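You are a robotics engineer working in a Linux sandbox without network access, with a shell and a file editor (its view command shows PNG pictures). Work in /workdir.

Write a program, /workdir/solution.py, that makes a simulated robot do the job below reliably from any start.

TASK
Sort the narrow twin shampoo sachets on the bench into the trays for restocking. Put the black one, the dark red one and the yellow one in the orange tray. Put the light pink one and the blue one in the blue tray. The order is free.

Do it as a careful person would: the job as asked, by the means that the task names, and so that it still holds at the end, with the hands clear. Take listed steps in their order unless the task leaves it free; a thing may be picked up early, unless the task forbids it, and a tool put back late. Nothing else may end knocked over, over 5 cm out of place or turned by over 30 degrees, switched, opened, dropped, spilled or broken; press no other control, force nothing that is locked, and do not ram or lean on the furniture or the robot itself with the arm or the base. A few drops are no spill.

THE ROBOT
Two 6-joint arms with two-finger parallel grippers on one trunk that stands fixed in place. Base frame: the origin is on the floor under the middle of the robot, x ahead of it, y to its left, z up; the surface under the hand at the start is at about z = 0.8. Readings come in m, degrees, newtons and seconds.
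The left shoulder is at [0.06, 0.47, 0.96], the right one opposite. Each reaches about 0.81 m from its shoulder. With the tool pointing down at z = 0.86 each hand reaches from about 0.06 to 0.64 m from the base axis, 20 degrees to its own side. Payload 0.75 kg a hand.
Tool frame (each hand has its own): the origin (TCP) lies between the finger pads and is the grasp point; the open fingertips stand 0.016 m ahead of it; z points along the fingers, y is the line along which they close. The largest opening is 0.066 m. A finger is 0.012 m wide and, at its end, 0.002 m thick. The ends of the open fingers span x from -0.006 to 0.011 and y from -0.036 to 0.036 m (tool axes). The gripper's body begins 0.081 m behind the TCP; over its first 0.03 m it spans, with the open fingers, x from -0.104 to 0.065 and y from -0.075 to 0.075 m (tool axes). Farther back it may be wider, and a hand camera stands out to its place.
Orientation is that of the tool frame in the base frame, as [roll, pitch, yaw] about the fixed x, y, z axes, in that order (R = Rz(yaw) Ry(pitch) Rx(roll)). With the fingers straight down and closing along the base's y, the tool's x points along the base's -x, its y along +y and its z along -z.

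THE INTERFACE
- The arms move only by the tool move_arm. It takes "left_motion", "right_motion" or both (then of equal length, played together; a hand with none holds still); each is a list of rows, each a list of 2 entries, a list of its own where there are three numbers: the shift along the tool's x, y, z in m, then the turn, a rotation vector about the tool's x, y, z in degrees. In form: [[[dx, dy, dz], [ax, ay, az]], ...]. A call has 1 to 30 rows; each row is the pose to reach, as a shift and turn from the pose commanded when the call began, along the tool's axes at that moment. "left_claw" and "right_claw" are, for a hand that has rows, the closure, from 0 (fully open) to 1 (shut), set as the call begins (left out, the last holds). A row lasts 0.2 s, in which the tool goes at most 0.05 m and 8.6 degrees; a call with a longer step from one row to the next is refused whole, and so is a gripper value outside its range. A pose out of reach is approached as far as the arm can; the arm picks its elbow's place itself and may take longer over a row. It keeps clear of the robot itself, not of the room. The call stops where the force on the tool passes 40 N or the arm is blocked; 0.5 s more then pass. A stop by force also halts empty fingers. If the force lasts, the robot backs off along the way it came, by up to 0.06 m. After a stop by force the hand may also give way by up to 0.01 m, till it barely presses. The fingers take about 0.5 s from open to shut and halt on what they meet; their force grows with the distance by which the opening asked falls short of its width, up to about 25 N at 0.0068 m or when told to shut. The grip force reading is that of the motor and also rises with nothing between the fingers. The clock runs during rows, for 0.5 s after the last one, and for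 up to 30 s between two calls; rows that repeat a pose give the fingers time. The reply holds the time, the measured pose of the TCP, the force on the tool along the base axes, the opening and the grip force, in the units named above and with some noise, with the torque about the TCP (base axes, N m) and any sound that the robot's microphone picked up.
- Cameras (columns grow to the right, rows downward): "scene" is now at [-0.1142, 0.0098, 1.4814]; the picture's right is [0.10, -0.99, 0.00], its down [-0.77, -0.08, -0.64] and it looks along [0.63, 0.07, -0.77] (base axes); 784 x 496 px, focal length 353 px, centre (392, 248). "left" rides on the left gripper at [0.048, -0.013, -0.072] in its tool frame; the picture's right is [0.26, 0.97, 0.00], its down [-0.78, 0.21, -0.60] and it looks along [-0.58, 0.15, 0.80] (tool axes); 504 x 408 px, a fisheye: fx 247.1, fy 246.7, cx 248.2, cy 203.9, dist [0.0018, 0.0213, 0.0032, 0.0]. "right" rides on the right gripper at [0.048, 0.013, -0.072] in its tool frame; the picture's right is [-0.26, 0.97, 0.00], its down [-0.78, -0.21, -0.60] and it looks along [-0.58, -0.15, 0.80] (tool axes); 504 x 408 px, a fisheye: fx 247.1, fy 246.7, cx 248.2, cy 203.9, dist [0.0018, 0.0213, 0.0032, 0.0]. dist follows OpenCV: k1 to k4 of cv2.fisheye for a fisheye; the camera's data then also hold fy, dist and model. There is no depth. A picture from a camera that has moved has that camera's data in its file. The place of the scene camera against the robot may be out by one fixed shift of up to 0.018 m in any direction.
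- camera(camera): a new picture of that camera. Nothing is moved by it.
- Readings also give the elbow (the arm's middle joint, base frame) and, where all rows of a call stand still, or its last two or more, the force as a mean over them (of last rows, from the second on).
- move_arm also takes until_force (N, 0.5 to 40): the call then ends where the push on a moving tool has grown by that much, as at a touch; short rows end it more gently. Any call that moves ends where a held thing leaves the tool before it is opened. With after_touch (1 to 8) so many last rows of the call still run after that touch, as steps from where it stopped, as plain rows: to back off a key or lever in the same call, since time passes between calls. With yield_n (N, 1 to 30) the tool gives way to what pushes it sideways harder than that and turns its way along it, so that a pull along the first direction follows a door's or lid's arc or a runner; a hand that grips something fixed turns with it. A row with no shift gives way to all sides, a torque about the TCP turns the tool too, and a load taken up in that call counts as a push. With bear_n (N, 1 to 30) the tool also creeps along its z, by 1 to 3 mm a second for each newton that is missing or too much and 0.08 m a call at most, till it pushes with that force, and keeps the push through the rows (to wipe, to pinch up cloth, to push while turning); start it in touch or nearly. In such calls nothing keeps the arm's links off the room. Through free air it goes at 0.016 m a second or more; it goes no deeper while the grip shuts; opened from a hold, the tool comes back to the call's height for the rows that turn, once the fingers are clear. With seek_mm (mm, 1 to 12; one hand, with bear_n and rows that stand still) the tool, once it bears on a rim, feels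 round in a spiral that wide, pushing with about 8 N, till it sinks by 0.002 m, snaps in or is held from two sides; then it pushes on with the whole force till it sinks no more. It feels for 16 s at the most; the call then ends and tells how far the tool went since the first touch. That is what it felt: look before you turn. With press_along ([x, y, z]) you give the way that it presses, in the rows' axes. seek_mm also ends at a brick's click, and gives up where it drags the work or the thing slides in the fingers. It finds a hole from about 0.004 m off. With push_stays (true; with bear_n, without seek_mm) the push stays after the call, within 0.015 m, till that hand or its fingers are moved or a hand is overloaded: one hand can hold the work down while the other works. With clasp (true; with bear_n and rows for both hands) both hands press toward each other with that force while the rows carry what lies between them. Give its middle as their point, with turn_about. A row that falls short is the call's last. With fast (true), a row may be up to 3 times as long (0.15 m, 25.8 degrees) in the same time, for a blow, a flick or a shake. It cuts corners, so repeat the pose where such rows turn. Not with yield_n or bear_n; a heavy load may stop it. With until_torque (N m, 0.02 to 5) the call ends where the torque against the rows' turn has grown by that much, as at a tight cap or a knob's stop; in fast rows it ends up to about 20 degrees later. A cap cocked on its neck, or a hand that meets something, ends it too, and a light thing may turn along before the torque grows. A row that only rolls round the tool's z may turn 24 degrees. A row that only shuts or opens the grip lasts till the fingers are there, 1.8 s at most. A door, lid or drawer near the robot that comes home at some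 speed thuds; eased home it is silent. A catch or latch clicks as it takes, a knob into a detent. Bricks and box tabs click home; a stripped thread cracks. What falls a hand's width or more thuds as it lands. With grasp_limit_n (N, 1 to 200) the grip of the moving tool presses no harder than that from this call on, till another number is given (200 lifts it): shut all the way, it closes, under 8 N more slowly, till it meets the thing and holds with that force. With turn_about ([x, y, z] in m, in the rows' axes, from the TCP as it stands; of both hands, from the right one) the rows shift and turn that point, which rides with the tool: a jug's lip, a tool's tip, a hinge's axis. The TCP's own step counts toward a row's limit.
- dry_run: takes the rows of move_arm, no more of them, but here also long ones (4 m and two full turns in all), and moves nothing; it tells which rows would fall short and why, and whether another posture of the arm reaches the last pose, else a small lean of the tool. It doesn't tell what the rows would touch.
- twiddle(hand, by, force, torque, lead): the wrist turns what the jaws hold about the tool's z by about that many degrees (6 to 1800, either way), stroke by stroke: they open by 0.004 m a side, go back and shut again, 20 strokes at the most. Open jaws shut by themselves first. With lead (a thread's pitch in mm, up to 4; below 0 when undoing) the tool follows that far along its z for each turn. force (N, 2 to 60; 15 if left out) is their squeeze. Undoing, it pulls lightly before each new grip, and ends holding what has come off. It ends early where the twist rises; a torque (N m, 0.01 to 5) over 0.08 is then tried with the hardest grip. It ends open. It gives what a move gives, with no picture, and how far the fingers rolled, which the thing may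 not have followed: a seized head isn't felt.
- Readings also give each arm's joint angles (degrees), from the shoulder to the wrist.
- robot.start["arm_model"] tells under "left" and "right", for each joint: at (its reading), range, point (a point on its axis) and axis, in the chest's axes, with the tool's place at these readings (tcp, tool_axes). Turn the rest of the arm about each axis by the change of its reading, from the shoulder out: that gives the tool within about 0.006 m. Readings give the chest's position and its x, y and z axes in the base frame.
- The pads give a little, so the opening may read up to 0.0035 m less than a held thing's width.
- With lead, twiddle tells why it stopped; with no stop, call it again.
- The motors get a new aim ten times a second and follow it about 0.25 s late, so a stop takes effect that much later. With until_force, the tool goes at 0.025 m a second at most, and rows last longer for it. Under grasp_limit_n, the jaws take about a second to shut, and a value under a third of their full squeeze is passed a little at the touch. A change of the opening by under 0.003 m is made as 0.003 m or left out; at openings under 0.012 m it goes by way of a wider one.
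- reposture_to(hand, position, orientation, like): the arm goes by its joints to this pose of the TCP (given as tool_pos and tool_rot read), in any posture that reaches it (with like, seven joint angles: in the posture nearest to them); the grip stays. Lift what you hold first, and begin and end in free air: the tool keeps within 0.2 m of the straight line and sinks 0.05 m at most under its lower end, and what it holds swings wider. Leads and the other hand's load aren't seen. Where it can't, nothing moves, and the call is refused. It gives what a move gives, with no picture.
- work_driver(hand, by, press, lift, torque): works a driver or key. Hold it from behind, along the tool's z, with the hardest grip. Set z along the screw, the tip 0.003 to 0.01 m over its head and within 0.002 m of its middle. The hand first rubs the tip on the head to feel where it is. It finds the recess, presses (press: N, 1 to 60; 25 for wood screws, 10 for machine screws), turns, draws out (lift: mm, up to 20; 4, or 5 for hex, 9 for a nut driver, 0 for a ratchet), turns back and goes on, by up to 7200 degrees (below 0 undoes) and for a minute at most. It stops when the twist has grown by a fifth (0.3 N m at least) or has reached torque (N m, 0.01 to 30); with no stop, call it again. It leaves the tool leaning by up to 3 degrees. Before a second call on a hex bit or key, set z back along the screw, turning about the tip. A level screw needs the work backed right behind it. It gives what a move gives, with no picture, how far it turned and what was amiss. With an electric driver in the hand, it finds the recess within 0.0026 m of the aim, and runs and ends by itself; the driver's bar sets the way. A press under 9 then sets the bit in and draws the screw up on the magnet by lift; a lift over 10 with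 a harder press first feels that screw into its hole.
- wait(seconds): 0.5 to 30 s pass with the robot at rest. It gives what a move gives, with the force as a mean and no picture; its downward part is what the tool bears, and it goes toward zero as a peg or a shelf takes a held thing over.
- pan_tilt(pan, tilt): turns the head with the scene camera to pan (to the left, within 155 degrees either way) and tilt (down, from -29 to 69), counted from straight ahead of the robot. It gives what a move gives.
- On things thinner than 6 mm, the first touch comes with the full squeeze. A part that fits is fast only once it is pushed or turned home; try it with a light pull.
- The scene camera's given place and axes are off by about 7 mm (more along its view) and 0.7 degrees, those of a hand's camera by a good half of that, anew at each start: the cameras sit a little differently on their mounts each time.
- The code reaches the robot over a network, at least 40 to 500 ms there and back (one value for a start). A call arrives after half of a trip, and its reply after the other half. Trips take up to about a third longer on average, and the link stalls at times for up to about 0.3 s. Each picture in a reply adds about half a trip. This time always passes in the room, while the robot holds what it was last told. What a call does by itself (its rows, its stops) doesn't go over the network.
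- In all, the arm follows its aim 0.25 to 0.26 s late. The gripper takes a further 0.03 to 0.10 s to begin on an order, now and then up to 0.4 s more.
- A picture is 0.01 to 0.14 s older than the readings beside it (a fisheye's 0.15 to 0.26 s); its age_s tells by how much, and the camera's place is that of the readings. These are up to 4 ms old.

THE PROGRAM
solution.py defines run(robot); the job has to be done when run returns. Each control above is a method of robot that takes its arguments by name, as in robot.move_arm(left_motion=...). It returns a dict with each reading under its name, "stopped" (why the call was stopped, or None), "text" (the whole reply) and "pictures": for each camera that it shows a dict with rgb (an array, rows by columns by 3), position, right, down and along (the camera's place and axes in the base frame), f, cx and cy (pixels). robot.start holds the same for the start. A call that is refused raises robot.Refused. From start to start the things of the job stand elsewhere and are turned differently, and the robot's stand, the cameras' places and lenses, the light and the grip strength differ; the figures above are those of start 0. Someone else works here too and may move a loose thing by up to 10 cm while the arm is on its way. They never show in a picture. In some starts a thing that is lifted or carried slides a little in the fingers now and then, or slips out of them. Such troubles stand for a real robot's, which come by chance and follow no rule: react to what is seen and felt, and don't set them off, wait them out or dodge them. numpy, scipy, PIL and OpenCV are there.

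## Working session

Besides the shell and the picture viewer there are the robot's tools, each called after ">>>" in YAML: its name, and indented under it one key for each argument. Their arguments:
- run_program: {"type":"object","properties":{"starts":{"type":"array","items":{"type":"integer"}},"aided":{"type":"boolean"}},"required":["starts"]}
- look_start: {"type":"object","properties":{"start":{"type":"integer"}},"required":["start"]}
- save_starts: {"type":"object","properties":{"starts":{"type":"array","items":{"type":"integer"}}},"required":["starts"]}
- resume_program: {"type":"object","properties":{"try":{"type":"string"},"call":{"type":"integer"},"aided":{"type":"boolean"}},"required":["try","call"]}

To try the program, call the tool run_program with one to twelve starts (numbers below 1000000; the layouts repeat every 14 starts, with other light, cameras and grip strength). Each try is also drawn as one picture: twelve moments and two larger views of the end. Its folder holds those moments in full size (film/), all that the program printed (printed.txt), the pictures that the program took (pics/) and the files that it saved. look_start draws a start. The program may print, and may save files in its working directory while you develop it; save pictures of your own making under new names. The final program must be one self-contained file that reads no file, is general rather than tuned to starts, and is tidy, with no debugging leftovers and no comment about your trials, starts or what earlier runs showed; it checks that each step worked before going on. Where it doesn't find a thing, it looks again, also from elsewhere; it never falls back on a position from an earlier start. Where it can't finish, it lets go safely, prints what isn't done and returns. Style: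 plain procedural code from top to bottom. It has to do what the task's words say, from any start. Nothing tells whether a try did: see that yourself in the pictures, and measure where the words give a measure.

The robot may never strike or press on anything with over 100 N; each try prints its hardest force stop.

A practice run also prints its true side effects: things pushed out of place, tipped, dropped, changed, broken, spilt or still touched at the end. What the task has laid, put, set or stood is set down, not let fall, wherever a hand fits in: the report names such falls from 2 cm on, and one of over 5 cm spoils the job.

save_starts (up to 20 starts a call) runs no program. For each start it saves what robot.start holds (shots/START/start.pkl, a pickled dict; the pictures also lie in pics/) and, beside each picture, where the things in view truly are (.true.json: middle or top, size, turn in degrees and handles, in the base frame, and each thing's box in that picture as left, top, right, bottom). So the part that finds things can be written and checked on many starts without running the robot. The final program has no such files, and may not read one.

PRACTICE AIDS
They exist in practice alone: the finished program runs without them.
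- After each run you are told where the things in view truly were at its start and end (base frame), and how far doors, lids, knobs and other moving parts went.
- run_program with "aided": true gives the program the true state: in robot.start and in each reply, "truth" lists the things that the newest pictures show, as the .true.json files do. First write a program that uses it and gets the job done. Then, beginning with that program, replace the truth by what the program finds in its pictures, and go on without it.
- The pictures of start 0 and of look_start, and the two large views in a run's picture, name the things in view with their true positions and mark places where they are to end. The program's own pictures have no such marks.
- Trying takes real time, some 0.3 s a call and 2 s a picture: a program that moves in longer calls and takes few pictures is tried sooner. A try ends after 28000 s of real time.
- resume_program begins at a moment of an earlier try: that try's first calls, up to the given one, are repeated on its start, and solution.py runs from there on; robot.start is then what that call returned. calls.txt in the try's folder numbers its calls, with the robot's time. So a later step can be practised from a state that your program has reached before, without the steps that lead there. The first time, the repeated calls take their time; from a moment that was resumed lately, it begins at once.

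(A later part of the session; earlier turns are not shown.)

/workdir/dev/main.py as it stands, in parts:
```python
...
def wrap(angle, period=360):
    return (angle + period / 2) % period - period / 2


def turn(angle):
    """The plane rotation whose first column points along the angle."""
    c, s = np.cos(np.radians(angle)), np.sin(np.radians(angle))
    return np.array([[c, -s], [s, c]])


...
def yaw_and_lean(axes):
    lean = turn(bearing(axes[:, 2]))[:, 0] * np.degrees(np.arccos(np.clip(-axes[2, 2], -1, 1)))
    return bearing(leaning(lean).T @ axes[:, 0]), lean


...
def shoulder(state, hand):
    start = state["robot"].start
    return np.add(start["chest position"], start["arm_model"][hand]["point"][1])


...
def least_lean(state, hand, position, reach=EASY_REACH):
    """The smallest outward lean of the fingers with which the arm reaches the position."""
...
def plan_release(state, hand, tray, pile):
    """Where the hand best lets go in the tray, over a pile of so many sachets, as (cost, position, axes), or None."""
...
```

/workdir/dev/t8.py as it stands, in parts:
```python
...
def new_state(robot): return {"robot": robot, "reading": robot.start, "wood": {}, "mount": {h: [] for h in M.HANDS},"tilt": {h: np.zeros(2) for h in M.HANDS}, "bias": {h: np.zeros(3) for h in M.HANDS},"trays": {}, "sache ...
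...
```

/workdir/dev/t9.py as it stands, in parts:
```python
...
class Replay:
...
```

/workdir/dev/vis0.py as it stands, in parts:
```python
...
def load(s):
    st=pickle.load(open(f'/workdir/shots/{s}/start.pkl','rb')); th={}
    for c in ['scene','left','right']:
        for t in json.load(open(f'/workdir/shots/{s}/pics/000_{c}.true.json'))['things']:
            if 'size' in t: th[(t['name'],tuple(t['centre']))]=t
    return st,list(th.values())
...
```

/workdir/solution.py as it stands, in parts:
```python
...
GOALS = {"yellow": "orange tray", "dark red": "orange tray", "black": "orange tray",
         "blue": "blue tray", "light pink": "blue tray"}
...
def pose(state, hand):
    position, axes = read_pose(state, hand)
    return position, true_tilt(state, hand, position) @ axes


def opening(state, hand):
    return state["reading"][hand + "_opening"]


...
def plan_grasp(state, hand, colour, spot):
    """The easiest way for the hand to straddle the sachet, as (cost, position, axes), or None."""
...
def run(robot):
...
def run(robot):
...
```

```bash
cd /workdir/dev; cat pv.py cams.py show.py; ls /workdir /workdir/tries 2>/dev/null | head -80
```

```text
import sys,pickle,numpy as np,cv2
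st,L=pickle.load(open(f'/workdir/runs/{sys.argv[1]}/log.pkl','rb'))
cols=int(sys.argv[2]); sc=float(sys.argv[3]); ims=[]
for i in map(int,sys.argv[4:]):
    n,kw,r=L[i-1]; assert n=='camera',(i,n)
    im=r['pictures'][kw['camera']]['rgb'].copy()
    if im.shape[1]!=504: im=np.ascontiguousarray(im[40:448,140:644])
    cv2.putText(im,str(i),(10,25),0,0.8,(255,255,0),2); ims.append(cv2.resize(im,None,fx=sc,fy=sc,interpolation=cv2.INTER_AREA))
    if 'truth' in r: print(i,[(t['name'][:6],t['centre'],t.get('yaw')) for t in r['truth'] if t['name'][:4] in('oran','soft','sham')])
while len(ims)%cols: ims.append(ims[0]*0)
cv2.imwrite('/workdir/my/a.png',np.vstack([np.hstack(ims[i:i+cols]) for i in range(0,len(ims),cols)])[...,::-1])
import sys,pickle
st,L=pickle.load(open(f'/workdir/runs/{sys.argv[1]}/log.pkl','rb')); last=st
out=[]
for i,(n,kw,r) in enumerate(L,1):
    if n!='camera': last=r; continue
    h=kw['camera']
    out.append(f"{i}s" if h=='scene' else f"{i}{h[0]}{'H' if last[h+'_opening']<0.02 else ''}({last[h+'_tool_pos'][2]:.2f})")
print(' '.join(out))
import sys,pickle,numpy as np
np.set_printoptions(precision=4,suppress=True,linewidth=220)
st,L=pickle.load(open(f'/workdir/runs/{sys.argv[1]}/log.pkl','rb'))
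a,b=int(sys.argv[2]),int(sys.argv[3])
for i,(n,kw,r) in enumerate(L[a-1:b],a):
    if n=='camera': print(i,'camera',kw['camera']); continue
    hs=[h for h in('left','right') if h+'_motion' in kw or kw.get('hand')==h]
    o={k:(round(v,3) if isinstance(v,float) else v) for k,v in kw.items() if 'motion' not in k}
    s=f"{i} {r['time_s']:.1f} {n[:4]} {o}"
    for h in hs:
        rows=kw.get(h+'_motion',[[[0]*3]*2])
        s+=f" {h[0]} n{len(rows)} d{(np.array(rows[-1][0])*1000).round(0)} -> {np.array(r[h+'_tool_pos'])} F{np.array(r[h+'_wrist_force'])} op {r[h+'_opening']} g {r[h+'_finger_force']}"
    print(s,(r['stopped'] or '')[:50])
/workdir:
dev
my
pics
runs
shots
solution.py
start0
```

```bash
cd /workdir/dev; ls ../runs | tail -20; python3 pv.py 011_start24 4 0.75 25 50 76 100 129 157 185 212 243 254 256 301 > /dev/null; grep RES ../runs/011_*/printed.txt | cut -c1-220
```

```text
006_start6
006_start7
006_start8
006_start9
007_start0
008_start0
009_start1
009_start2
009_start6
009_start7
010_start12
010_start13
010_start17
010_start18
010_start19
010_start22
010_start23
010_start24
011_start19
011_start24
../runs/011_start19/printed.txt:RES blue 0.01 lifted F 0.0 op 0.009 21/27x131/132 top 171 z 131 | away F 0.1 29/32x128/132 top 192 z 164 | after 47/48x118/120 top 10 z 4 off 29
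../runs/011_start19/printed.txt:RES blue 0.007 lifted F 0.5 op 0.0074 25/26x130/131 top 164 z 144 | away F 0.7 25/27x129/131 top 199 z 175 | after 48/49x133/133 top 11 z 4 off 15
../runs/011_start19/printed.txt:RES blue 0.005 lifted F 0.9 op 0.0042 19/27x131/132 top 164 z 147 | away F 1.0 20/27x131/132 top 204 z 173 | after 48/49x133/133 top 11 z 4 off 5
../runs/011_start19/printed.txt:RES blue 0.003 lifted F 2.0 op 0.0032 25/26x130/132 top 164 z 147 | away F 1.4 26/34x128/133 top 211 z 176 | after 49/49x133/133 top 11 z 4 off 12
../runs/011_start19/printed.txt:RES dark red 0.01 lifted F 0.8 op 0.0096 36/42x137/140 top 154 z 139 | away F 0.0 37/41x136/140 top 186 z 165 | after 48/48x142/142 top 11 z 5 off 6
../runs/011_start19/printed.txt:RES dark red 0.007 lifted F 1.6 op 0.007 34/43x136/139 top 153 z 140 | away F 1.9 36/41x133/140 top 189 z 165 | after 47/48x142/143 top 11 z 5 off 6
../runs/011_start19/printed.txt:RES dark red 0.005 lifted F 0.9 op 0.0042 37/40x132/141 top 149 z 140 | away F 1.3 39/40x131/140 top 185 z 165 | after 47/48x142/142 top 12 z 5 off 11
../runs/011_start19/printed.txt:RES dark red 0.003 lifted F 2.9 op 0.0026 34/43x131/139 top 149 z 138 | away F 3.6 34/41x127/141 top 190 z 164 | after 47/48x142/142 top 13 z 5 off 3
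../runs/011_start19/printed.txt:RES light pink 0.01 lifted F 0.5 op 0.009 28/44x129/132 top 160 z 127 | away F 0.5 12/43x130/135 top 187 z 166 | after 48/49x132/133 top 10 z 4 off 12
../runs/011_start19/printed.txt:RES light pink 0.007 lifted F 1.6 op 0.0067 19/48x129/130 top 157 z 138 | away F 1.4 21/47x128/132 top 195 z 172 | after 48/48x132/133 top 10 z 4 off 14
../runs/011_start19/printed.txt:RES light pink 0.005 lifted F 3.3 op 0.0054 17/48x128/132 top 151 z 132 | away F 2.4 18/48x126/132 top 193 z 171 | after 48/49x133/133 top 10 z 4 off 15
../runs/011_start19/printed.txt:RES light pink 0.003 lifted F 2.8 op 0.0038 16/48x128/129 top 152 z 128 | away F 3.2 9/49x130/130 top 186 z 171 | after 48/49x133/134 top 10 z 5 off 14
../runs/011_start19/printed.txt:RES black 0.01 lifted F 0.5 op 0.009 42/44x135/140 top 159 z 142 | away F 0.5 41/44x133/141 top 187 z 165 | after 44/44x142/142 top 13 z 4 off 21
../runs/011_start19/printed.txt:RES black 0.007 lifted F 1.1 op 0.007 42/43x137/138 top 153 z 140 | away F 1.1 41/44x134/141 top 184 z 162 | after 43/43x142/142 top 13 z 5 off 19
../runs/011_start19/printed.txt:RES black 0.005 lifted F 1.7 op 0.0045 41/44x134/140 top 155 z 142 | away F 1.8 41/44x125/143 top 181 z 161 | after 43/44x142/142 top 13 z 5 off 3
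../runs/011_start19/printed.txt:RES black 0.003 lifted F 3.8 op 0.0032 42/44x132/137 top 156 z 142 | away F 4.2 39/45x130/139 top 187 z 165 | after 43/44x142/142 top 13 z 5 off 20
../runs/011_start19/printed.txt:RES yellow 0.01 lifted F 0.2 op 0.009 14/37x130/132 top 157 z 142 | away F 0.1 14/36x131/131 top 198 z 172 | after 48/49x132/133 top 9 z 4 off 4
../runs/011_start19/printed.txt:RES yellow 0.007 lifted F 0.8 op 0.0074 27/30x125/130 top 153 z 140 | away F 1.1 25/31x127/130 top 200 z 172 | after 48/48x132/132 top 9 z 4 off 17
../runs/011_start19/printed.txt:RES yellow 0.005 lifted F 1.7 op 0.0048 24/40x123/131 top 154 z 135 | away F 1.7 21/36x125/130 top 191 z 171 | after 47/48x132/132 top 9 z 4 off 1
../runs/011_start19/printed.txt:RES yellow 0.003 lifted F 1.2 op 0.0042 8/35x128/134 top 161 z 142 | away F 1.2 7/31x129/133 top 195 z 173 | after 48/49x132/132 top 11 z 5 off 17
../runs/011_start24/printed.txt:RES blue 0.01 lifted F 1.1 op 0.0093 32/34x122/131 top 144 z 134 | away F 0.7 30/34x123/133 top 196 z 166 | after 48/48x132/133 top 10 z 4 off 7
../runs/011_start24/printed.txt:RES blue 0.007 lifted F 0.1 op 0.0065 16/28x131/132 top 150 z 137 | away F 0.4 16/29x131/131 top 185 z 165 | after 48/48x132/133 top 10 z 4 off 4
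../runs/011_start24/printed.txt:RES blue 0.005 lifted F 12.4 op 0.0019 16/31x129/132 top 150 z 139 | away F 0.1 16/29x131/131 top 196 z 168 | after 47/48x132/133 top 10 z 4 off 3
../runs/011_start24/printed.txt:RES blue 0.003 lifted F 2.2 op 0.0037 20/28x129/131 top 150 z 140 | away F 1.7 22/28x124/132 top 195 z 167 | after 47/48x131/133 top 10 z 4 off 1
../runs/011_start24/printed.txt:RES dark red 0.01 lifted F 1.0 op 0.0093 42/43x138/140 top 143 z 132 | away F 1.4 43/44x136/140 top 194 z 171 | after 48/48x143/143 top 12 z 5 off 3
../runs/011_start24/printed.txt:RES dark red 0.007 lifted F 1.8 op 0.0068 41/42x136/139 top 147 z 135 | away F 1.5 41/43x137/137 top 191 z 171 | after 48/49x142/143 top 12 z 5 off 2
../runs/011_start24/printed.txt:RES dark red 0.005 lifted F 1.3 op 0.0053 41/42x133/140 top 149 z 137 | away F 1.4 41/43x135/139 top 185 z 169 | after 48/49x142/142 top 13 z 5 off 1
../runs/011_start24/printed.txt:RES dark red 0.003 lifted F 3.8 op 0.0037 39/45x135/140 top 144 z 128 | away F 2.9 38/42x128/143 top 194 z 167 | after 48/48x143/143 top 13 z 5 off 9
../runs/011_start24/printed.txt:RES light pink 0.01 lifted F 0.5 op 0.009 28/39x129/130 top 161 z 139 | away F 0.1 3/16x127/139 top 132 z 63 | after 48/48x131/132 top 39 z 12 off 86
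../runs/011_start24/printed.txt:RES light pink 0.007 no pick
../runs/011_start24/printed.txt:RES light pink 0.005 no pick
../runs/011_start24/printed.txt:RES light pink 0.003 no pick
../runs/011_start24/printed.txt:RES black 0.01 lifted F 0.3 op 0.0099 40/44x138/139 top 138 z 122 | away F 0.6 34/36x139/141 top 196 z 165 | after 44/44x142/142 top 13 z 5 off 4
../runs/011_start24/printed.txt:RES black 0.007 lifted F 0.6 op 0.0068 40/40x133/143 top 154 z 141 | away F 0.8 38/39x138/139 top 205 z 170 | after 44/44x142/143 top 14 z 5 off 4
../runs/011_start24/printed.txt:RES black 0.005 lifted F 0.5 op 0.0053 31/39x137/141 top 158 z 140 | away F 0.7 31/34x136/142 top 191 z 168 | after 43/44x142/143 top 14 z 5 off 6
../runs/011_start24/printed.txt:RES black 0.003 lifted F 2.4 op 0.0031 36/38x136/139 top 151 z 139 | away F 1.8 36/37x129/141 top 204 z 168 | after 43/43x142/143 top 14 z 5 off 5
../runs/011_start24/printed.txt:RES yellow 0.01 lifted F 0.2 op 0.0099 18/27x131/133 top 154 z 135 | away F 0.2 26/28x131/132 top 185 z 164 | after 47/49x132/133 top 14 z 5 off 2
../runs/011_start24/printed.txt:RES yellow 0.007 lifted F 0.7 op 0.0068 27/29x129/131 top 154 z 142 | away F 1.1 27/29x129/133 top 208 z 172 | after 48/48x132/133 top 14 z 5 off 3
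../runs/011_start24/printed.txt:RES yellow 0.005 lifted F 1.5 op 0.0047 25/27x130/132 top 159 z 142 | away F 1.2 20/26x127/133 top 212 z 170 | after 48/48x133/133 top 15 z 5 off 1
../runs/011_start24/printed.txt:RES yellow 0.003 lifted F 2.2 op 0.0031 27/28x129/131 top 156 z 141 | away F 1.6 28/28x129/133 top 213 z 172 | after 48/48x133/133 top 15 z 5 off 7
```

View /workdir/my/a.png

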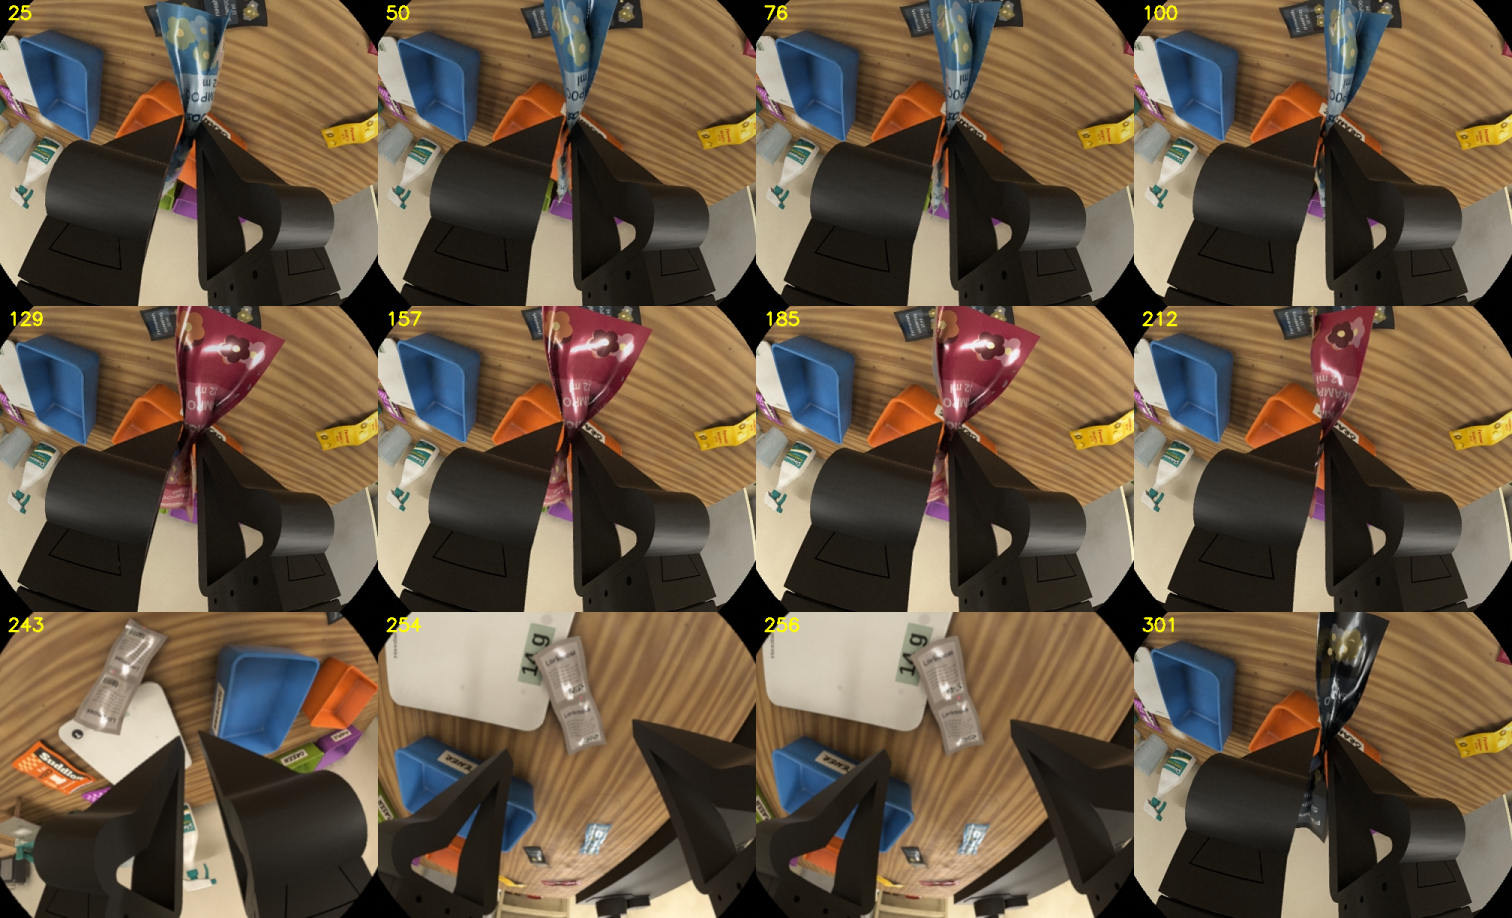

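```bash
cd /workdir/dev; ls ../runs/011_start24; cat t8.py t9.py; tail -30 ../runs/010_start18/printed.txt | cut -c1-260
```

```text
calls.txt
film
film.png
log.pkl
pics
printed.txt
solution.py
import sys,time,pickle,numpy as np,cv2
import main as M
from vis0 import load,name_sachets
np.set_printoptions(precision=3,suppress=True,linewidth=200)
class Fake:
    def __init__(s,start): s.start=start; s.pics=start['pictures']
    def camera(s,camera): return {'pictures':s.pics}
def new_state(robot): return {"robot": robot, "reading": robot.start, "wood": {}, "mount": {h: [] for h in M.HANDS},"tilt": {h: np.zeros(2) for h in M.HANDS}, "bias": {h: np.zeros(3) for h in M.HANDS},"trays": {}, "sachets": {}, "looks": {}, "handled": set(), "done": []}
if __name__=='__main__':
  for s in range(14):
    st,th=load(s); S=new_state(Fake(st)); out=[]
    t0=time.time()
    for t in th:
        if 'tray' in t['name']:
            tr=np.array([*t['centre'][:2],t['yaw']])
            for h in M.HANDS:
                p=M.plan_release(S,h,tr,0)
                if p:
                    y,l=M.yaw_and_lean(p[2]); uv=(p[1][:2]-tr[:2])@M.turn(tr[2])
                    print(s,t['name'][:4],h,'cost %.0f z %.3f'%(p[0],p[1][2]),'uv',uv*1000,'lean',(l@M.turn(y)).round(),'skew',round(M.wrap(y-tr[2],180)),'room %.0f'%(1000*M.hand_clearance(p[1],p[2],M.RELEASE_OPENING,M.rim_points(tr))),'roll',round(M.wrist_roll(S,h,M.within_reach(S,h,p[1],p[2]),p[2])))
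    #print(time.time()-t0)
  L=pickle.load(open('../runs/003_start0/log.pkl','rb')); P=[r for r in L if 'tag' in r]
  R=Fake(L[0]); S=new_state(R); ims=[]
  for i,col in [(1,'light pink'),(2,'light pink'),(3,'light pink'),(13,'blue'),(19,'black'),(25,'black'),(26,'black'),(29,'dark red')]:
    R.pics=P[i]['pictures']; S['reading']=P[i]['state']; h=list(R.pics)[0]; t0=time.time()
    sp=M.sight_sachet(S,h,col,np.append(M.pose(S,h)[0][:2],0)); print(i,sp,S['mount'][h][-1:],round(time.time()-t0,1))
    pic=M.hand_picture(S,h); im=pic['rgb'].copy(); im[pic['open']==0]//=2; im[pic['open']==0]+=np.uint8([0,60,0])
    if sp is not None:
        q=np.array([[1,1],[1,-1],[-1,-1],[-1,1],[1,1]])*M.SACHET; q=np.vstack([np.linspace(q[k],q[k+1],10) for k in range(4)])@M.turn(sp[2]).T+sp[:2]
        cv2.polylines(im,[np.int32(M.project(pic,np.column_stack([q,np.full(40,M.SACHET_Z)])))],True,(0,255,0),1)
    ims.append(cv2.resize(im,None,fx=0.75,fy=0.75,interpolation=cv2.INTER_AREA))
  cv2.imwrite('../my/a.png',np.vstack([np.hstack(ims[:4]),np.hstack(ims[4:])])[...,::-1])
import sys,time,pickle,glob,numpy as np,cv2
import main as M
from t8 import new_state
np.set_printoptions(precision=3,suppress=True,linewidth=200)
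import re
NAMES=['blue','blue tray','dark red','orange tray','light pink','black','yellow']
def truth_of(s):
    """true spots by colour for a layout"""
    return TR[s%14]
TR={0:[(.281,-.04,95),(.579,-.046,3),(.325,.374,107),(.605,.175,97),(.263,-.227,80),(.346,.211,93),(.546,.472,-23)],
1:[(.324,-.086,-175),(.482,-.081,-85),(.282,.221,35),(.606,.166,-73),(.368,-.306,118),(.288,.065,-150),(.4,.375,115)],
2:[(.309,-.113,135),(.661,-.132,171),(.378,.204,-42),(.604,.111,90),(.433,-.256,56),(.45,-.111,3),(.555,.411,68)],
3:[(.303,-.004,-144),(.53,-.037,-170),(.28,.165,146),(.654,.173,15),(.369,-.213,-154),(.491,.137,0),(.471,.511,72)],
4:[(.437,-.152,174),(.656,-.197,48),(.388,.229,16),(.587,.044,-161),(.31,-.249,47),(.267,-.034,101),(.513,.249,-98)],
5:[(.26,-.115,-52),(.585,-.083,21),(.392,.137,-172),(.625,.149,-150),(.258,-.268,81),(.302,.076,-169),(.349,.341,-64)],
6:[(.289,-.119,53),(.66,-.076,14),(.286,.233,-152),(.618,.123,176),(.393,-.307,63),(.411,.105,22),(.465,.357,103)],
7:[(.418,-.375,-164),(.596,-.349,-7),(.351,.157,-7),(.561,-.107,165),(.294,-.345,-102),(.251,-.087,-147),(.554,.139,58)],
8:[(.395,-.091,90),(.627,-.177,-177),(.288,.203,-90),(.591,.058,-83),(.33,-.21,-62),(.351,.008,-101),(.527,.389,-171)],
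9:[(.463,-.178,169),(.67,-.168,91),(.341,.224,55),(.527,.079,-90),(.418,-.451,2),(.271,-.009,93),(.419,.329,90)],
10:[(.333,.027,-168),(.588,-.067,-14),(.325,.34,-49),(.639,.179,-116),(.385,-.279,19),(.429,.16,-157),(.486,.443,56)],
11:[(.443,-.01,-116),(.615,-.065,-96),(.336,.286,57),(.571,.158,-7),(.373,-.148,-134),(.291,.113,-162),(.537,.438,-59)]}
class Replay:
    def __init__(s,start): s.start=start
    def camera(s,camera): return s.shot
    def pan_tilt(s,**k): return s.reading
    def move_arm(s,**k): return s.reading
if __name__=='__main__':
  for s in map(int,sys.argv[1:]) if len(sys.argv)>1 else range(12):
    st,L=pickle.load(open(f'../runs/006_start{s}/log.pkl','rb'))
    R=Replay(st); S=new_state(R)
    for k in (2,4,6):
        R.reading=S['reading']=L[k][2]; R.shot=L[k+1][2]; t0=time.time()
        S['trays']={}; S['sachets']={}; M.survey(S,0); f={**S['trays'],**S['sachets']}; out=''
        for n,t in zip(NAMES,truth_of(s)):
            if n in f: out+=' %s %4.0f %4.0f %3.0f |'%(n[:3]+n[-1],*(1000*(f[n][:2]-t[:2])),M.wrap(f[n][2]-t[2]-(0 if 'tray' in n else 90),180))
            else: out+=' %s  ---MISS---- |'%(n[:3]+n[-1])
        print(s,out,round(time.time()-t0,1))
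    tilt [ 1.3  0.5 -0.3  0.  -0.1 -0.1] 0.97
  light pink: at the touch z 0.8166, off -0.0072 0.0065, tilt [ 1.2 -0.5]
    pinch 0.006 [-0.0015 -0.0013  0.0003] 0.0019 14.7
  tray [ 6.554000e-01 -1.986000e-01  2.319049e+02]
  close [ 6.571000e-01 -2.037000e-01  2.325524e+02]
  release 7.2 [ 0.6586 -0.2149  0.8359] [-0.    -0.001  0.   ] (np.float64(-137.4476309996078), array([19.80562198,  8.44737949]))
  in tray {'yellow': np.float64(0.0), 'dark red': np.float64(0.0), 'black': np.float64(0.0), 'blue': np.float64(0.03), 'light pink': np.float64(0.79), 'back': np.float64(0.03)}
survey 0 {'orange tray': [0.601, 0.03, 18.59], 'blue tray': [0.676, -0.218, 228.367], 'yellow': [0.517, 0.236, 172.924], 'dark red': [0.395, 0.216, 106.147], 'black': [0.265, -0.049, 10.351], 'blue': [0.446, -0.17, 84.18]} {'dark red': ['dark red', 'light pink
('blue', 'right', None) 60.2
    tilt [-0.1  0.4  0.7 -0.1 -0.  -0.1] 0.95
  blue: at the touch z 0.8168, off -0.0034 0.0002, tilt [ 1.4 -0.2]
    pinch 0.0045 [-0.0007  0.0009  0.0002] 0.0019 25.1
  tray [ 0.654  -0.1977 51.9893]
  close [ 0.658  -0.2017 51.8316]
  release 6.1 [ 0.658  -0.2017  0.8445] [ 0.0004 -0.0007 -0.0017] (np.float64(-128.1684240503016), array([21.31817208,  9.57056437]))
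  in tray {'yellow': np.float64(0.0), 'dark red': np.float64(0.0), 'black': np.float64(0.0), 'blue': np.float64(0.53), 'light pink': np.float64(0.36), 'back': np.float64(0.12)}
survey 0 {'orange tray': [0.601, 0.03, 18.593], 'blue tray': [0.676, -0.218, 228.318], 'yellow': [0.517, 0.236, 172.784], 'dark red': [0.395, 0.216, 106.216], 'black': [0.265, -0.049, 10.318]} {'dark red': ['dark red', 'light pink']}
('yellow', 'left', None) 109.3
    tilt [-1.5 -3.6  6.3 -0.   0.1  0.1] 0.94
  yellow: at the touch z 0.8156, off 0.0114 -0.0009, tilt [ 0.3 -3.9]
    pinch 0.005 [-0.0013  0.0024 -0.0008] 0.0019 15.4
survey 0 {'orange tray': [0.601, 0.03, 18.548], 'blue tray': [0.676, -0.218, 228.36], 'dark red': [0.395, 0.216, 106.169], 'black': [0.265, -0.049, 10.461], 'yellow': [0.562, 0.225, 175.422]} {'dark red': ['dark red', 'light pink']}
survey 25 {'orange tray': [0.61, 0.033, 18.285], 'blue tray': [0.684, -0.216, 227.665], 'dark red': [0.401, 0.223, 106.354], 'black': [0.269, -0.045, 10.481], 'yellow': [0.571, 0.231, 175.347]} {'dark red': ['dark red', 'light pink']}
survey -25 {'orange tray': [0.589, 0.026, 18.671], 'blue tray': [0.663, -0.219, 228.59], 'dark red': [0.386, 0.21, 106.198], 'black': [0.257, -0.052, 10.856], 'yellow': [0.551, 0.219, 175.27]} {'dark red': ['dark red', 'light pink']}
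survey left {'orange tray': [0.589, 0.026, 18.671], 'blue tray': [0.663, -0.219, 228.59], 'dark red': [0.401, 0.228, 104.763], 'yellow': [0.569, 0.235, 174.317]} {'dark red': ['dark red', 'light pink']}
survey right {'orange tray': [0.589, 0.026, 18.671], 'blue tray': [0.657, -0.182, 51.627]} {'dark red': ['dark red', 'light pink']}
Not done: the yellow sachet isn't seen in the orange tray.
Not done: the dark red sachet isn't seen in the orange tray.
Not done: the black sachet isn't seen in the orange tray.
real 336 cpu 35
```

```bash
cd /workdir/dev; python3 show.py 011_start24 228 246 | cut -c1-250; grep -c STOP ../runs/011_start*/printed.txt; grep -h STOP ../runs/011_start*/printed.txt | cut -c1-200 | head -20
```

```text
228 335.1 move {} r n2 d[-2. -8.  5.] -> [ 0.3756 -0.2679  0.8549] F[3.7 1.7 5.4] op 0.066 g 0.1 
229 camera right
230 337.1 move {} r n2 d[1. 2. 9.] -> [ 0.3721 -0.2674  0.8428] F[-8.8 -5.7  0.5] op 0.066 g 0.0 
231 camera right
232 338.8 move {} r n2 d[-15.   7.  -0.] -> [ 0.3823 -0.2793  0.8426] F[-13.7  -7.2  -0.2] op 0.066 g 0.1 
233 340.1 move {} r n3 d[-1.  3. 17.] -> [ 0.3879 -0.2773  0.8299] F[1.4 1.9 5.5] op 0.066 g 0.1 
234 341.7 move {'bear_n': 4, 'press_along': [-0.007731656336642567, -0.007241645900332597, 0.99994388845322]} r n5 d[0 0 0] -> [ 0.3885 -0.2771  0.8213] F[2.8 2.5 5.7] op 0.066 g 0.0 
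235 343.4 move {'bear_n': 4, 'press_along': [-0.0077784364854522, -0.010743192151949436, 0.9999120360052818]} r n5 d[0 0 0] -> [ 0.3887 -0.277   0.817 ] F[ 3.3  1.8 14.2] op 0.066 g 0.0 
236 345.0 move {'bear_n': 4, 'press_along': [-0.007718797168021149, -0.010728984409072191, 0.9999126507169658]} r n5 d[0 0 0] -> [ 0.3886 -0.277   0.817 ] F[4.  2.4 9.8] op 0.0657 g 0.1 
237 camera right
238 346.6 move {} r n2 d[ 0. -0. -5.] -> [ 0.3868 -0.278   0.8169] F[ 1.8  1.6 -0.5] op 0.066 g 0.0 
239 349.3 move {'right_claw': 0.848, 'grasp_limit_n': 15} r n1 d[0 0 0] -> [ 0.386  -0.2786  0.8169] F[5.7 2.9 1.7] op 0.0096 g 2.4 
240 351.2 move {} r n6 d[   2.   -5. -133.] -> [ 0.3832 -0.2806  0.9376] F[ -1.2  -0.3 -10. ] op 0.0093 g 0.7 
241 352.2 move {} r n2 d[  1.   3. -13.] -> [ 0.3868 -0.2786  0.9509] F[-1.1 -0.5 -9.8] op 0.009 g 0.5 
242 355.3 move {} r n12 d[ 52.  86. -22.] -> [ 0.4478 -0.2023  0.9848] F[-11.7 -10.   -2.8] op 0.009 g 0.1 
243 camera right
244 359.8 move {} r n18 d[ 67. -81.  -1.] -> [ 0.3913 -0.2748  0.9433] F[11.   7.3  0.4] op 0.009 g 0.1 
245 360.9 move {} r n2 d[ 2.  8. -6.] -> [ 0.385  -0.2784  0.9469] F[13.7  8.3 -0.6] op 0.009 g 0.1 
246 362.5 move {} r n5 d[ 1. -4. 96.] -> [ 0.3866 -0.2782  0.8639] F[3.  2.1 6.6] op 0.009 g 0.0 
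../runs/011_start19/printed.txt:6
../runs/011_start24/printed.txt:3
   STOP 98 stopped in row 1 (right hand): the held thing left the tool; the commanded pose is now the measured one
   STOP 200 stopped in row 1 (left hand): the held thing left the tool; the commanded pose is now the measured one
   STOP 309 stopped in row 3 (right hand): the held thing left the tool; the commanded pose is now the measured one
   STOP 412 stopped in row 1 (left hand): the held thing left the tool; the commanded pose is now the measured one
   STOP 417 stopped in row 12 (left hand): the held thing left the tool; the commanded pose is now the measured one
   STOP 523 stopped in row 1 (left hand): the held thing left the tool; the commanded pose is now the measured one
   STOP 46 stopped in row 1 (left hand): the held thing left the tool; the commanded pose is now the measured one
   STOP 273 stopped in row 3 (left hand): the held thing left the tool; the commanded pose is now the measured one
   STOP 459 stopped in row 1 (left hand): the held thing left the tool; the commanded pose is now the measured one
```

```bash
cd /workdir/dev; cat > t14.py <<'E'
import sys,pickle,numpy as np
import main as M
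from t8 import new_state
from t9 import Replay
from itertools import product
st,L=pickle.load(open('../runs/010_start18/log.pkl','rb'))
S=new_state(Replay(st))
print({h:M.shoulder(S,h) for h in M.HANDS})
tray=np.array([0.587,0.044,19.])
for h in M.HANDS:
  for tilt in ([0,0],[0.3,-3.9],[-3,0],[3,0],[6,0]):
    S['tilt'][h]=np.array(tilt,float)
    for b in ([0,0,0],[0.015,-0.015,0],[0.03,-0.03,0]):
        p=M.plan_release(S,h,tray+b,0)
        print(h,tilt,b,None if p is None else (round(p[0],1),p[1].round(3),np.round(M.yaw_and_lean(p[2])[1])), np.linalg.norm(M.least_lean(S,h,np.append((tray+b)[:2],0.845),M.REACH)).round())
E
python3 t14.py
```

```text
{'left': array([0.06, 0.47, 0.96]), 'right': array([ 0.06, -0.47,  0.96])}
left [0, 0] [0, 0, 0] (np.float64(13.3), array([0.585, 0.026, 0.843]), array([ 24., -20.])) 28.0
left [0, 0] [0.015, -0.015, 0] (np.float64(24.6), array([0.597, 0.019, 0.857]), array([ 27., -23.])) 35.0
left [0, 0] [0.03, -0.03, 0] (np.float64(46.3), array([0.604, 0.027, 0.865]), array([ 28., -23.])) 42.0
left [0.3, -3.9] [0, 0, 0] (np.float64(13.9), array([0.585, 0.026, 0.844]), array([ 24., -20.])) 29.0
left [0.3, -3.9] [0.015, -0.015, 0] (np.float64(25.0), array([0.597, 0.019, 0.857]), array([ 28., -23.])) 35.0
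left [0.3, -3.9] [0.03, -0.03, 0] (np.float64(46.7), array([0.604, 0.027, 0.865]), array([ 28., -23.])) 43.0
left [-3, 0] [0, 0, 0] (np.float64(11.9), array([0.585, 0.026, 0.843]), array([ 22., -18.])) 25.0
left [-3, 0] [0.015, -0.015, 0] (np.float64(17.4), array([0.6  , 0.011, 0.851]), array([ 27., -23.])) 32.0
left [-3, 0] [0.03, -0.03, 0] (np.float64(30.8), array([0.609, 0.011, 0.866]), array([ 29., -24.])) 39.0
left [3, 0] [0, 0, 0] (np.float64(17.1), array([0.585, 0.026, 0.85 ]), array([ 26., -22.])) 31.0
left [3, 0] [0.015, -0.015, 0] (np.float64(29.2), array([0.594, 0.026, 0.865]), array([ 28., -23.])) 38.0
left [3, 0] [0.03, -0.03, 0] (np.float64(57.0), array([0.597, 0.024, 0.866]), array([ 29., -24.])) 45.0
left [6, 0] [0, 0, 0] (np.float64(21.5), array([0.585, 0.026, 0.857]), array([ 28., -24.])) 34.0
left [6, 0] [0.015, -0.015, 0] (np.float64(38.6), array([0.592, 0.034, 0.866]), array([ 29., -24.])) 41.0
left [6, 0] [0.03, -0.03, 0] None 48.0
right [0, 0] [0, 0, 0] None 49.0
right [0, 0] [0.015, -0.015, 0] None 49.0
right [0, 0] [0.03, -0.03, 0] None 50.0
right [0.3, -3.9] [0, 0, 0] None 49.0
right [0.3, -3.9] [0.015, -0.015, 0] None 49.0
right [0.3, -3.9] [0.03, -0.03, 0] None 50.0
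right [-3, 0] [0, 0, 0] (np.float64(47.6), array([0.577, 0.024, 0.859]), array([27., 26.])) 46.0
right [-3, 0] [0.015, -0.015, 0] (np.float64(46.9), array([0.592, 0.009, 0.859]), array([28., 25.])) 46.0
right [-3, 0] [0.03, -0.03, 0] None 47.0
right [3, 0] [0, 0, 0] None 52.0
right [3, 0] [0.015, -0.015, 0] None 52.0
right [3, 0] [0.03, -0.03, 0] None 53.0
right [6, 0] [0, 0, 0] None 55.0
right [6, 0] [0.015, -0.015, 0] None 55.0
right [6, 0] [0.03, -0.03, 0] None 56.0
```

```bash
cd /workdir/dev; cat > replay.py <<'E'
"""replay.load(run, upto) -> (module, state) after replaying the run's own solution on its log"""
import sys,pickle,types,numpy as np,io,contextlib
np.set_printoptions(precision=4,suppress=True,linewidth=200)
def load(run,upto,quiet=True):
    st,L=pickle.load(open(f'/workdir/runs/{run}/log.pkl','rb'))
    src=open(f'/workdir/runs/{run}/solution.py').read().split('\nLIMIT = ')[0]
    M=types.ModuleType('m'); exec(src,M.__dict__)
    class Stop(BaseException): pass
    class R:
        start=st; n=0
        class Refused(Exception): pass
        def __getattr__(s,name):
            def call(**kw):
                if R.n>=min(upto,len(L)):
                    f=sys._getframe(1)
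                    R.frames=[]
                    while f: R.frames.append((f.f_code.co_name,dict(f.f_locals))); f=f.f_back
                    raise Stop
                n,k,r=L[R.n]; R.n+=1
                assert n==name,(R.n,n,name)
                return r
            return call
    try:
        with contextlib.redirect_stdout(io.StringIO() if quiet else sys.stdout): M.run(R())
    except Stop: pass
    S=[l['state'] for n,l in R.frames if 'state' in l][0]
    return M,S,dict(R.frames[::-1])
E
python3 cams.py 010_start18; cat > t15.py <<'E'
from replay import *
M,S,F=load('010_start18',106)
print(S['bias'],S['tilt'],S['mount'],S['trays'],S['sachets'],list(F))
for c in S['sachets']:
    for h in M.HANDS:
        g=M.plan_grasp(S,h,c,S['sachets'][c]+S['bias'][h]); r=M.plan_release(S,h,S['trays'][M.GOALS[c]]+S['bias'][h],0)
        print(c,h,g and g[0],r and r[0])
E
python3 t15.py
```

```text
1l(1.05) 2r(1.05) 6s 8r(0.94) 11r(0.85) 12r(0.85) 19r(0.82) 26rH(0.96) 28rH(0.91) 39r(0.96) 42s 45r(0.94) 47r(0.86) 49r(0.85) 54r(0.82) 61rH(0.96) 63rH(0.92) 74r(0.96) 77s 79l(0.94) 82l(0.93) 85l(0.86) 87l(0.85) 93l(0.86) 95l(0.84) 100l(0.82) 115s 117s 119s 121l(1.08) 124r(1.08)
{'left': array([ 0.0476, -0.0162,  0.    ]), 'right': array([-0.01  ,  0.0114,  0.    ])} {'left': array([ 0.2901, -3.8926]), 'right': array([ 1.4413, -0.1526])} {'left': [array([-0.0006,  0.0024,  0.0018]), array([-0.0012,  0.0024,  0.0019]), array([-0.0012,  0.0022,  0.002 ]), array([-0.0004,  0.0008, -0.0006]), array([-0.0007,  0.002 ,  0.0007]), array([-0.0005,  0.001 , -0.0006]), array([-0.    ,  0.0009, -0.0009])], 'right': [array([ 0.0022,  0.001 , -0.0067]), array([ 0.0023,  0.0015, -0.0067]), array([ 0.0023,  0.0014, -0.0064]), array([ 0.0024,  0.0012, -0.0063]), array([ 0.0028,  0.001 , -0.0058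]), array([ 0.0026,  0.0007, -0.0061]), array([ 0.0025,  0.0008, -0.006 ])]} {'orange tray': array([ 0.6009,  0.0298, 18.5927]), 'blue tray': array([  0.6756,  -0.2182, 228.3176])} {'dark red': array([  0.3946,   0.216 , 106.2165]), 'black': array([ 0.2646, -0.0493, 10.3179])} ['<module>', 'load', 'run', 'sort_sachets', 'lay_on_bench', 'arrive', 'move']
dark red left 3.3596818333717495 None
dark red right None None
black left 28.397647982757377 None
black right 1.5158696772586966 None
```

```bash
cd /workdir/dev; cat > t16.py <<'E'
"""collect every sight_tray / sight_sachet call of earlier runs (picture, expected, truth) into a pickle"""
import sys,pickle,types,io,contextlib,numpy as np
from multiprocessing import Pool
def collect(run):
    st,L=pickle.load(open(f'/workdir/runs/{run}/log.pkl','rb'))
    src=open(f'/workdir/runs/{run}/solution.py').read().split('\nLIMIT = ')[0]
    M=types.ModuleType('m'); exec(src,M.__dict__)
    class Stop(BaseException): pass
    class R:
        start=st; n=0
        def __getattr__(s,name):
            def call(**kw):
                if R.n>=len(L): raise Stop
                n,k,r=L[R.n]; R.n+=1
                if n!=name: print('diverged',run,R.n,file=sys.stderr); raise Stop
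                return r
            return call
    out=[]; old=M.sight_tray
    def truth(name):
        key='oran' if name=='orange tray' else 'soft'
        for k in range(R.n-1,-1,-1):
            for t in L[k][2].get('truth',[]):
                if t['name'].startswith(key): return np.array([*t['centre'][:2],t['yaw']])
    def sight_tray(state,hand,name,expected):
        r=old(state,hand,name,expected)
        out.append(dict(run=run,call=R.n,hand=hand,name=name,expected=expected.copy(),got=r,picture=state['picture'],truth=truth(name),opening=M.opening(state,hand),pose=M.pose(state,hand)))
        return r
    M.sight_tray=sight_tray
    try:
        with contextlib.redirect_stdout(io.StringIO()): M.run(R())
    except Stop: pass
    return out
if __name__=='__main__':
    with Pool(4) as p: res=sum(p.map(collect,sys.argv[2:]),[])
    pickle.dump(res,open(sys.argv[1],'wb')); print(len(res))
E
nproc; OMP_NUM_THREADS=1 timeout 550 python3 t16.py /tmp/trays010.pkl 010_start{12,13,17,18,19,22,23,24}
```

```text
2
125
```

```bash
cd /workdir/dev; cat > t17.py <<'E'
import sys,pickle,numpy as np,cv2,time
import main as M
np.set_printoptions(precision=0,suppress=True,linewidth=200)
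D=pickle.load(open(sys.argv[1],'rb'))
def err(s,t):
    if s is None: return '      None      '
    d=(s[:2]-t[:2])@M.turn(t[2])*1000
    return '%5.0f %5.0f %4.0f'%(d[0],d[1],M.wrap(s[2]-t[2],180))
for i,d in enumerate(D):
    print(i,d['run'][4:],d['call'],d['hand'][0],d['name'][:4],'H' if d['opening']<0.02 else ' ','z %.2f'%d['pose'][0][2],'exp',err(d['expected'],d['truth']),'| got',err(d['got'],d['truth']))
E
python3 t17.py /tmp/trays010.pkl
```

```text
0 start12 27 r blue H z 0.98 exp     4   -16   -1 | got       None      
1 start12 61 r blue H z 0.95 exp     4   -16   -1 | got     1    -5   -1
2 start12 63 r blue H z 0.92 exp     1    -5   -1 | got     1    -2   -0
3 start12 72 r blue   z 0.96 exp     4   -16   -1 | got    -0    -6   -2
4 start12 95 l oran H z 0.95 exp     3    -1   -1 | got     1    -6   -3
5 start12 97 l oran H z 0.91 exp     1    -6   -3 | got     4    -2   -3
6 start12 108 l oran   z 0.95 exp     3    -1   -1 | got     2    -6   -3
7 start12 133 l oran H z 0.98 exp     1    -0   -1 | got     5    -3   -2
8 start12 135 l oran H z 0.92 exp     5    -3   -2 | got     9    -4   -2
9 start12 145 l oran   z 0.97 exp     1    -0   -1 | got     3    -2   -2
10 start12 166 l oran H z 0.99 exp     4     1   -1 | got     5    -2   -2
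11 start12 168 l oran H z 0.92 exp     5    -2   -2 | got     8    -3   -2
12 start12 177 l oran   z 0.97 exp     4     1   -1 | got     4    -2   -2
13 start12 199 r blue H z 0.96 exp     4   -16   -1 | got     1    -6   -2
14 start12 201 r blue H z 0.92 exp     1    -6   -2 | got     1    -1   -1
15 start12 211 r blue   z 0.96 exp     4   -16   -1 | got     1    -6   -2
16 start13 28 r blue H z 0.96 exp    50    13   -0 | got     2    -3    2
17 start13 31 r blue H z 0.95 exp     2    -3    2 | got     1    -2    2
18 start13 34 r blue H z 0.92 exp     1    -2    2 | got     1     1    2
19 start13 44 r blue   z 0.96 exp    50    13   -0 | got    -0    -4    2
20 start13 70 r blue H z 0.97 exp    -0    11   -0 | got     3    -1    2
21 start13 73 r blue H z 0.92 exp     3    -1    2 | got     3     1    1
22 start13 83 r blue   z 0.96 exp    -0    11   -0 | got     2    -1    2
23 start13 104 l oran H z 0.95 exp     1    -1   -1 | got     1    -7    3
24 start13 106 l oran H z 0.92 exp     1    -7    3 | got     1    -1    3
25 start13 116 l oran   z 0.95 exp     1    -1   -1 | got     2    -5    2
26 start13 138 l oran H z 0.96 exp    -7    -1   -1 | got     4    -6    3
27 start13 141 l oran H z 0.92 exp     4    -6    3 | got     6    -1    3
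28 start13 151 l oran   z 0.95 exp    -7    -1   -1 | got     4    -5    2
29 start13 175 l oran H z 0.99 exp    -7    -6   -1 | got    -2    -1    3
30 start13 177 l oran H z 0.92 exp    -2    -1    3 | got    -1     0    4
31 start13 187 l oran   z 0.98 exp    -7    -6   -1 | got    -4    -1    2
32 start17 29 l oran H z 0.96 exp     2   -12   -0 | got    -3    -0    1
33 start17 31 l oran H z 0.91 exp    -3    -0    1 | got    -4    -1    1
34 start17 41 l oran   z 0.95 exp     2   -12   -0 | got    -1    -1   -0
35 start17 66 r blue H z 0.95 exp   -13     5   -1 | got     1     4   -2
36 start17 69 r blue H z 0.92 exp     1     4   -2 | got     1     1   -2
37 start17 79 r blue   z 0.95 exp   -13     5   -1 | got     4     5   -3
38 start17 108 r blue H z 0.96 exp   -14     5   -1 | got     3     4   -3
39 start17 110 r blue H z 0.92 exp     3     4   -3 | got     3     0   -2
40 start17 119 r blue   z 0.95 exp   -14     5   -1 | got     6     5   -3
41 start17 145 l oran H z 0.95 exp    22    -3   -0 | got    -5     0    1
42 start17 147 l oran H z 0.92 exp    -5     0    1 | got    -3    -1    1
43 start17 157 l oran   z 0.95 exp    22    -3   -0 | got    -5    -1   -0
44 start17 195 l oran H z 0.96 exp    14    -3   -0 | got    -5     2    1
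45 start17 198 l oran H z 0.92 exp    -5     2    1 | got    -5     0    1
46 start17 207 l oran   z 0.96 exp    14    -3   -0 | got    -6     1   -0
47 start18 26 r blue H z 0.96 exp     8   -13    0 | got    -2    -1    4
48 start18 28 r blue H z 0.91 exp    -2    -1    4 | got    -4    -5    5
49 start18 39 r blue   z 0.96 exp     8   -13    0 | got    -4    -0    4
50 start18 61 r blue H z 0.96 exp    -1   -14    0 | got    -2     1    4
51 start18 63 r blue H z 0.92 exp    -2     1    4 | got    -2    -5    4
52 start18 74 r blue   z 0.96 exp    -1   -14    0 | got    -3     1    3
53 start19 25 r blue H z 0.96 exp    13    -0   -0 | got     1     2    3
54 start19 28 r blue H z 0.92 exp     1     2    3 | got     1    -2    3
55 start19 38 r blue   z 0.95 exp    13    -0   -0 | got     3     2    3
56 start19 60 r blue H z 0.95 exp     8    -5   -0 | got    -1     2    3
57 start19 62 r blue H z 0.92 exp    -1     2    3 | got    -0    -2    3
58 start19 73 r blue   z 0.96 exp     8    -5   -0 | got     1     2    3
59 start19 98 l oran H z 0.95 exp    -5    11   -0 | got     2    -0    1
60 start19 100 l oran H z 0.92 exp     2    -0    1 | got     1    -0    1
61 start19 110 l oran   z 0.96 exp    -5    11   -0 | got     0     1    0
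62 start19 131 l oran H z 0.98 exp   -16    -2   -0 | got    -4    -2   -0
63 start19 133 l oran H z 0.91 exp    -4    -2   -0 | got    -3    -1    1
64 start19 143 l oran   z 0.97 exp   -16    -2   -0 | got    -6    -3   -0
65 start19 166 l oran H z 0.99 exp   -11    -2   -0 | got    -3    -5   -1
66 start19 168 l oran H z 0.91 exp    -3    -5   -1 | got    -2    -2    1
67 start19 178 l oran   z 0.97 exp   -11    -2   -0 | got    -4    -4   -0
68 start22 27 r blue H z 0.96 exp   -14     7   -0 | got     0     5   -0
69 start22 30 r blue H z 0.92 exp     0     5   -0 | got    13     5   -1
70 start22 41 r blue   z 0.95 exp   -14     7   -0 | got     1     5   -0
71 start22 64 r blue H z 0.95 exp   -14     4   -0 | got     0     6   -1
72 start22 66 r blue H z 0.92 exp     0     6   -1 | got     7     5   -1
73 start22 77 r blue   z 0.95 exp   -14     4   -0 | got     0     6   -1
74 start22 102 l oran H z 0.95 exp    12    10    0 | got     1    -8   -2
75 start22 104 l oran H z 0.92 exp     1    -8   -2 | got    11    -4   -0
76 start22 115 l oran   z 0.95 exp    13    12    1 | got     6    -7   -0
77 start22 136 l oran H z 0.96 exp     6     5    1 | got       None      
78 start22 164 l oran H z 0.95 exp     5     4    1 | got     6    -3    0
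79 start22 166 l oran H z 0.92 exp     6    -3    0 | got    54    -3   -0
80 start22 169 l oran H z 0.95 exp    54    -3   -0 | got     8    -4    0
81 start22 172 l oran H z 0.95 exp     8    -4    0 | got     6    -4   -1
82 start22 174 l oran H z 0.92 exp     6    -4   -1 | got    50    -2    1
83 start22 177 l oran H z 0.95 exp    50    -2    1 | got     9    -5   -0
84 start22 179 l oran H z 0.96 exp     9    -5   -0 | got     5    -4   -1
85 start22 182 l oran H z 0.92 exp     5    -4   -1 | got    55    -4    0
86 start22 212 l oran H z 0.98 exp     5     4    1 | got     7    -2    1
87 start22 214 l oran H z 0.92 exp     7    -2    1 | got     7    -4    2
88 start22 223 l oran   z 0.97 exp     5     4    1 | got     6    -2    0
89 start22 244 l oran H z 0.96 exp     5     3    1 | got     6    -3   -1
90 start22 246 l oran H z 0.92 exp     6    -3   -1 | got     6    -2    1
91 start22 256 l oran   z 0.96 exp     5     3    1 | got    12    -5    1
92 start23 28 l oran H z 0.97 exp     4     5   -0 | got    48     1   -2
93 start23 30 l oran H z 0.97 exp    48     1   -2 | got    -2     6   -1
94 start23 32 l oran H z 0.97 exp    -2     6   -1 | got    44     1   -2
95 start23 35 l oran H z 0.97 exp    44     1   -2 | got    -1     5   -1
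96 start23 37 l oran H z 0.96 exp    -1     5   -1 | got    41    -0   -2
97 start23 67 l oran H z 0.96 exp     1     4   -0 | got    -4    -3   -1
98 start23 69 l oran H z 0.92 exp    -4    -3   -1 | got   -12    -1   -1
99 start23 78 l oran   z 0.96 exp     1     4   -0 | got    -5    -3   -1
100 start23 100 l oran H z 0.97 exp    -3    -8   -1 | got   -10     1   -2
101 start23 102 l oran H z 0.92 exp   -10     1   -2 | got    -0     1   -0
102 start23 112 l oran   z 0.96 exp    -1    -5   -1 | got    -3     1   -1
103 start23 138 r blue H z 0.95 exp     3   -20   -2 | got     1     2   -0
104 start23 140 r blue H z 0.91 exp     1     2   -0 | got     1     1   -1
105 start23 150 r blue   z 0.96 exp     3   -20   -2 | got    -1     1   -1
106 start23 172 r blue H z 0.97 exp     1   -11   -2 | got     1     2   -1
107 start23 174 r blue H z 0.91 exp     1     2   -1 | got     6     1   -0
108 start23 185 r blue   z 0.97 exp     1   -11   -2 | got     1     2   -0
109 start24 25 l oran H z 0.96 exp    -8     2    0 | got    -2    -3   -0
110 start24 27 l oran H z 0.92 exp    -2    -3   -0 | got    -2    -1    2
111 start24 37 l oran   z 0.96 exp    -8     2    0 | got    -3    -2    2
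112 start24 58 l oran H z 0.98 exp   -10     1    1 | got       None      
113 start24 87 l oran H z 0.97 exp    -9    -2    1 | got    -2     0    1
114 start24 89 l oran H z 0.92 exp    -2     0    1 | got    -3    -1    2
115 start24 98 l oran   z 0.96 exp    -9    -2    1 | got    -2     1    2
116 start24 124 r blue H z 0.95 exp     1     2    0 | got     2    -5    1
117 start24 126 r blue H z 0.91 exp     2    -5    1 | got    -1    -5    0
118 start24 136 r blue   z 0.95 exp     1     2    0 | got     2    -5    1
119 start24 157 r blue H z 0.98 exp    11    -5    0 | got     4    -7    1
120 start24 159 r blue H z 0.92 exp     4    -7    1 | got     5    -5    1
121 start24 170 r blue   z 0.97 exp    11    -5    0 | got     6    -6    1
122 start24 190 l oran H z 0.98 exp    -9    -2    1 | got    -2    -5    1
123 start24 192 l oran H z 0.92 exp    -2    -5    1 | got     0    -3    2
124 start24 201 l oran   z 0.96 exp    -9    -2    1 | got    -2    -4    1
```

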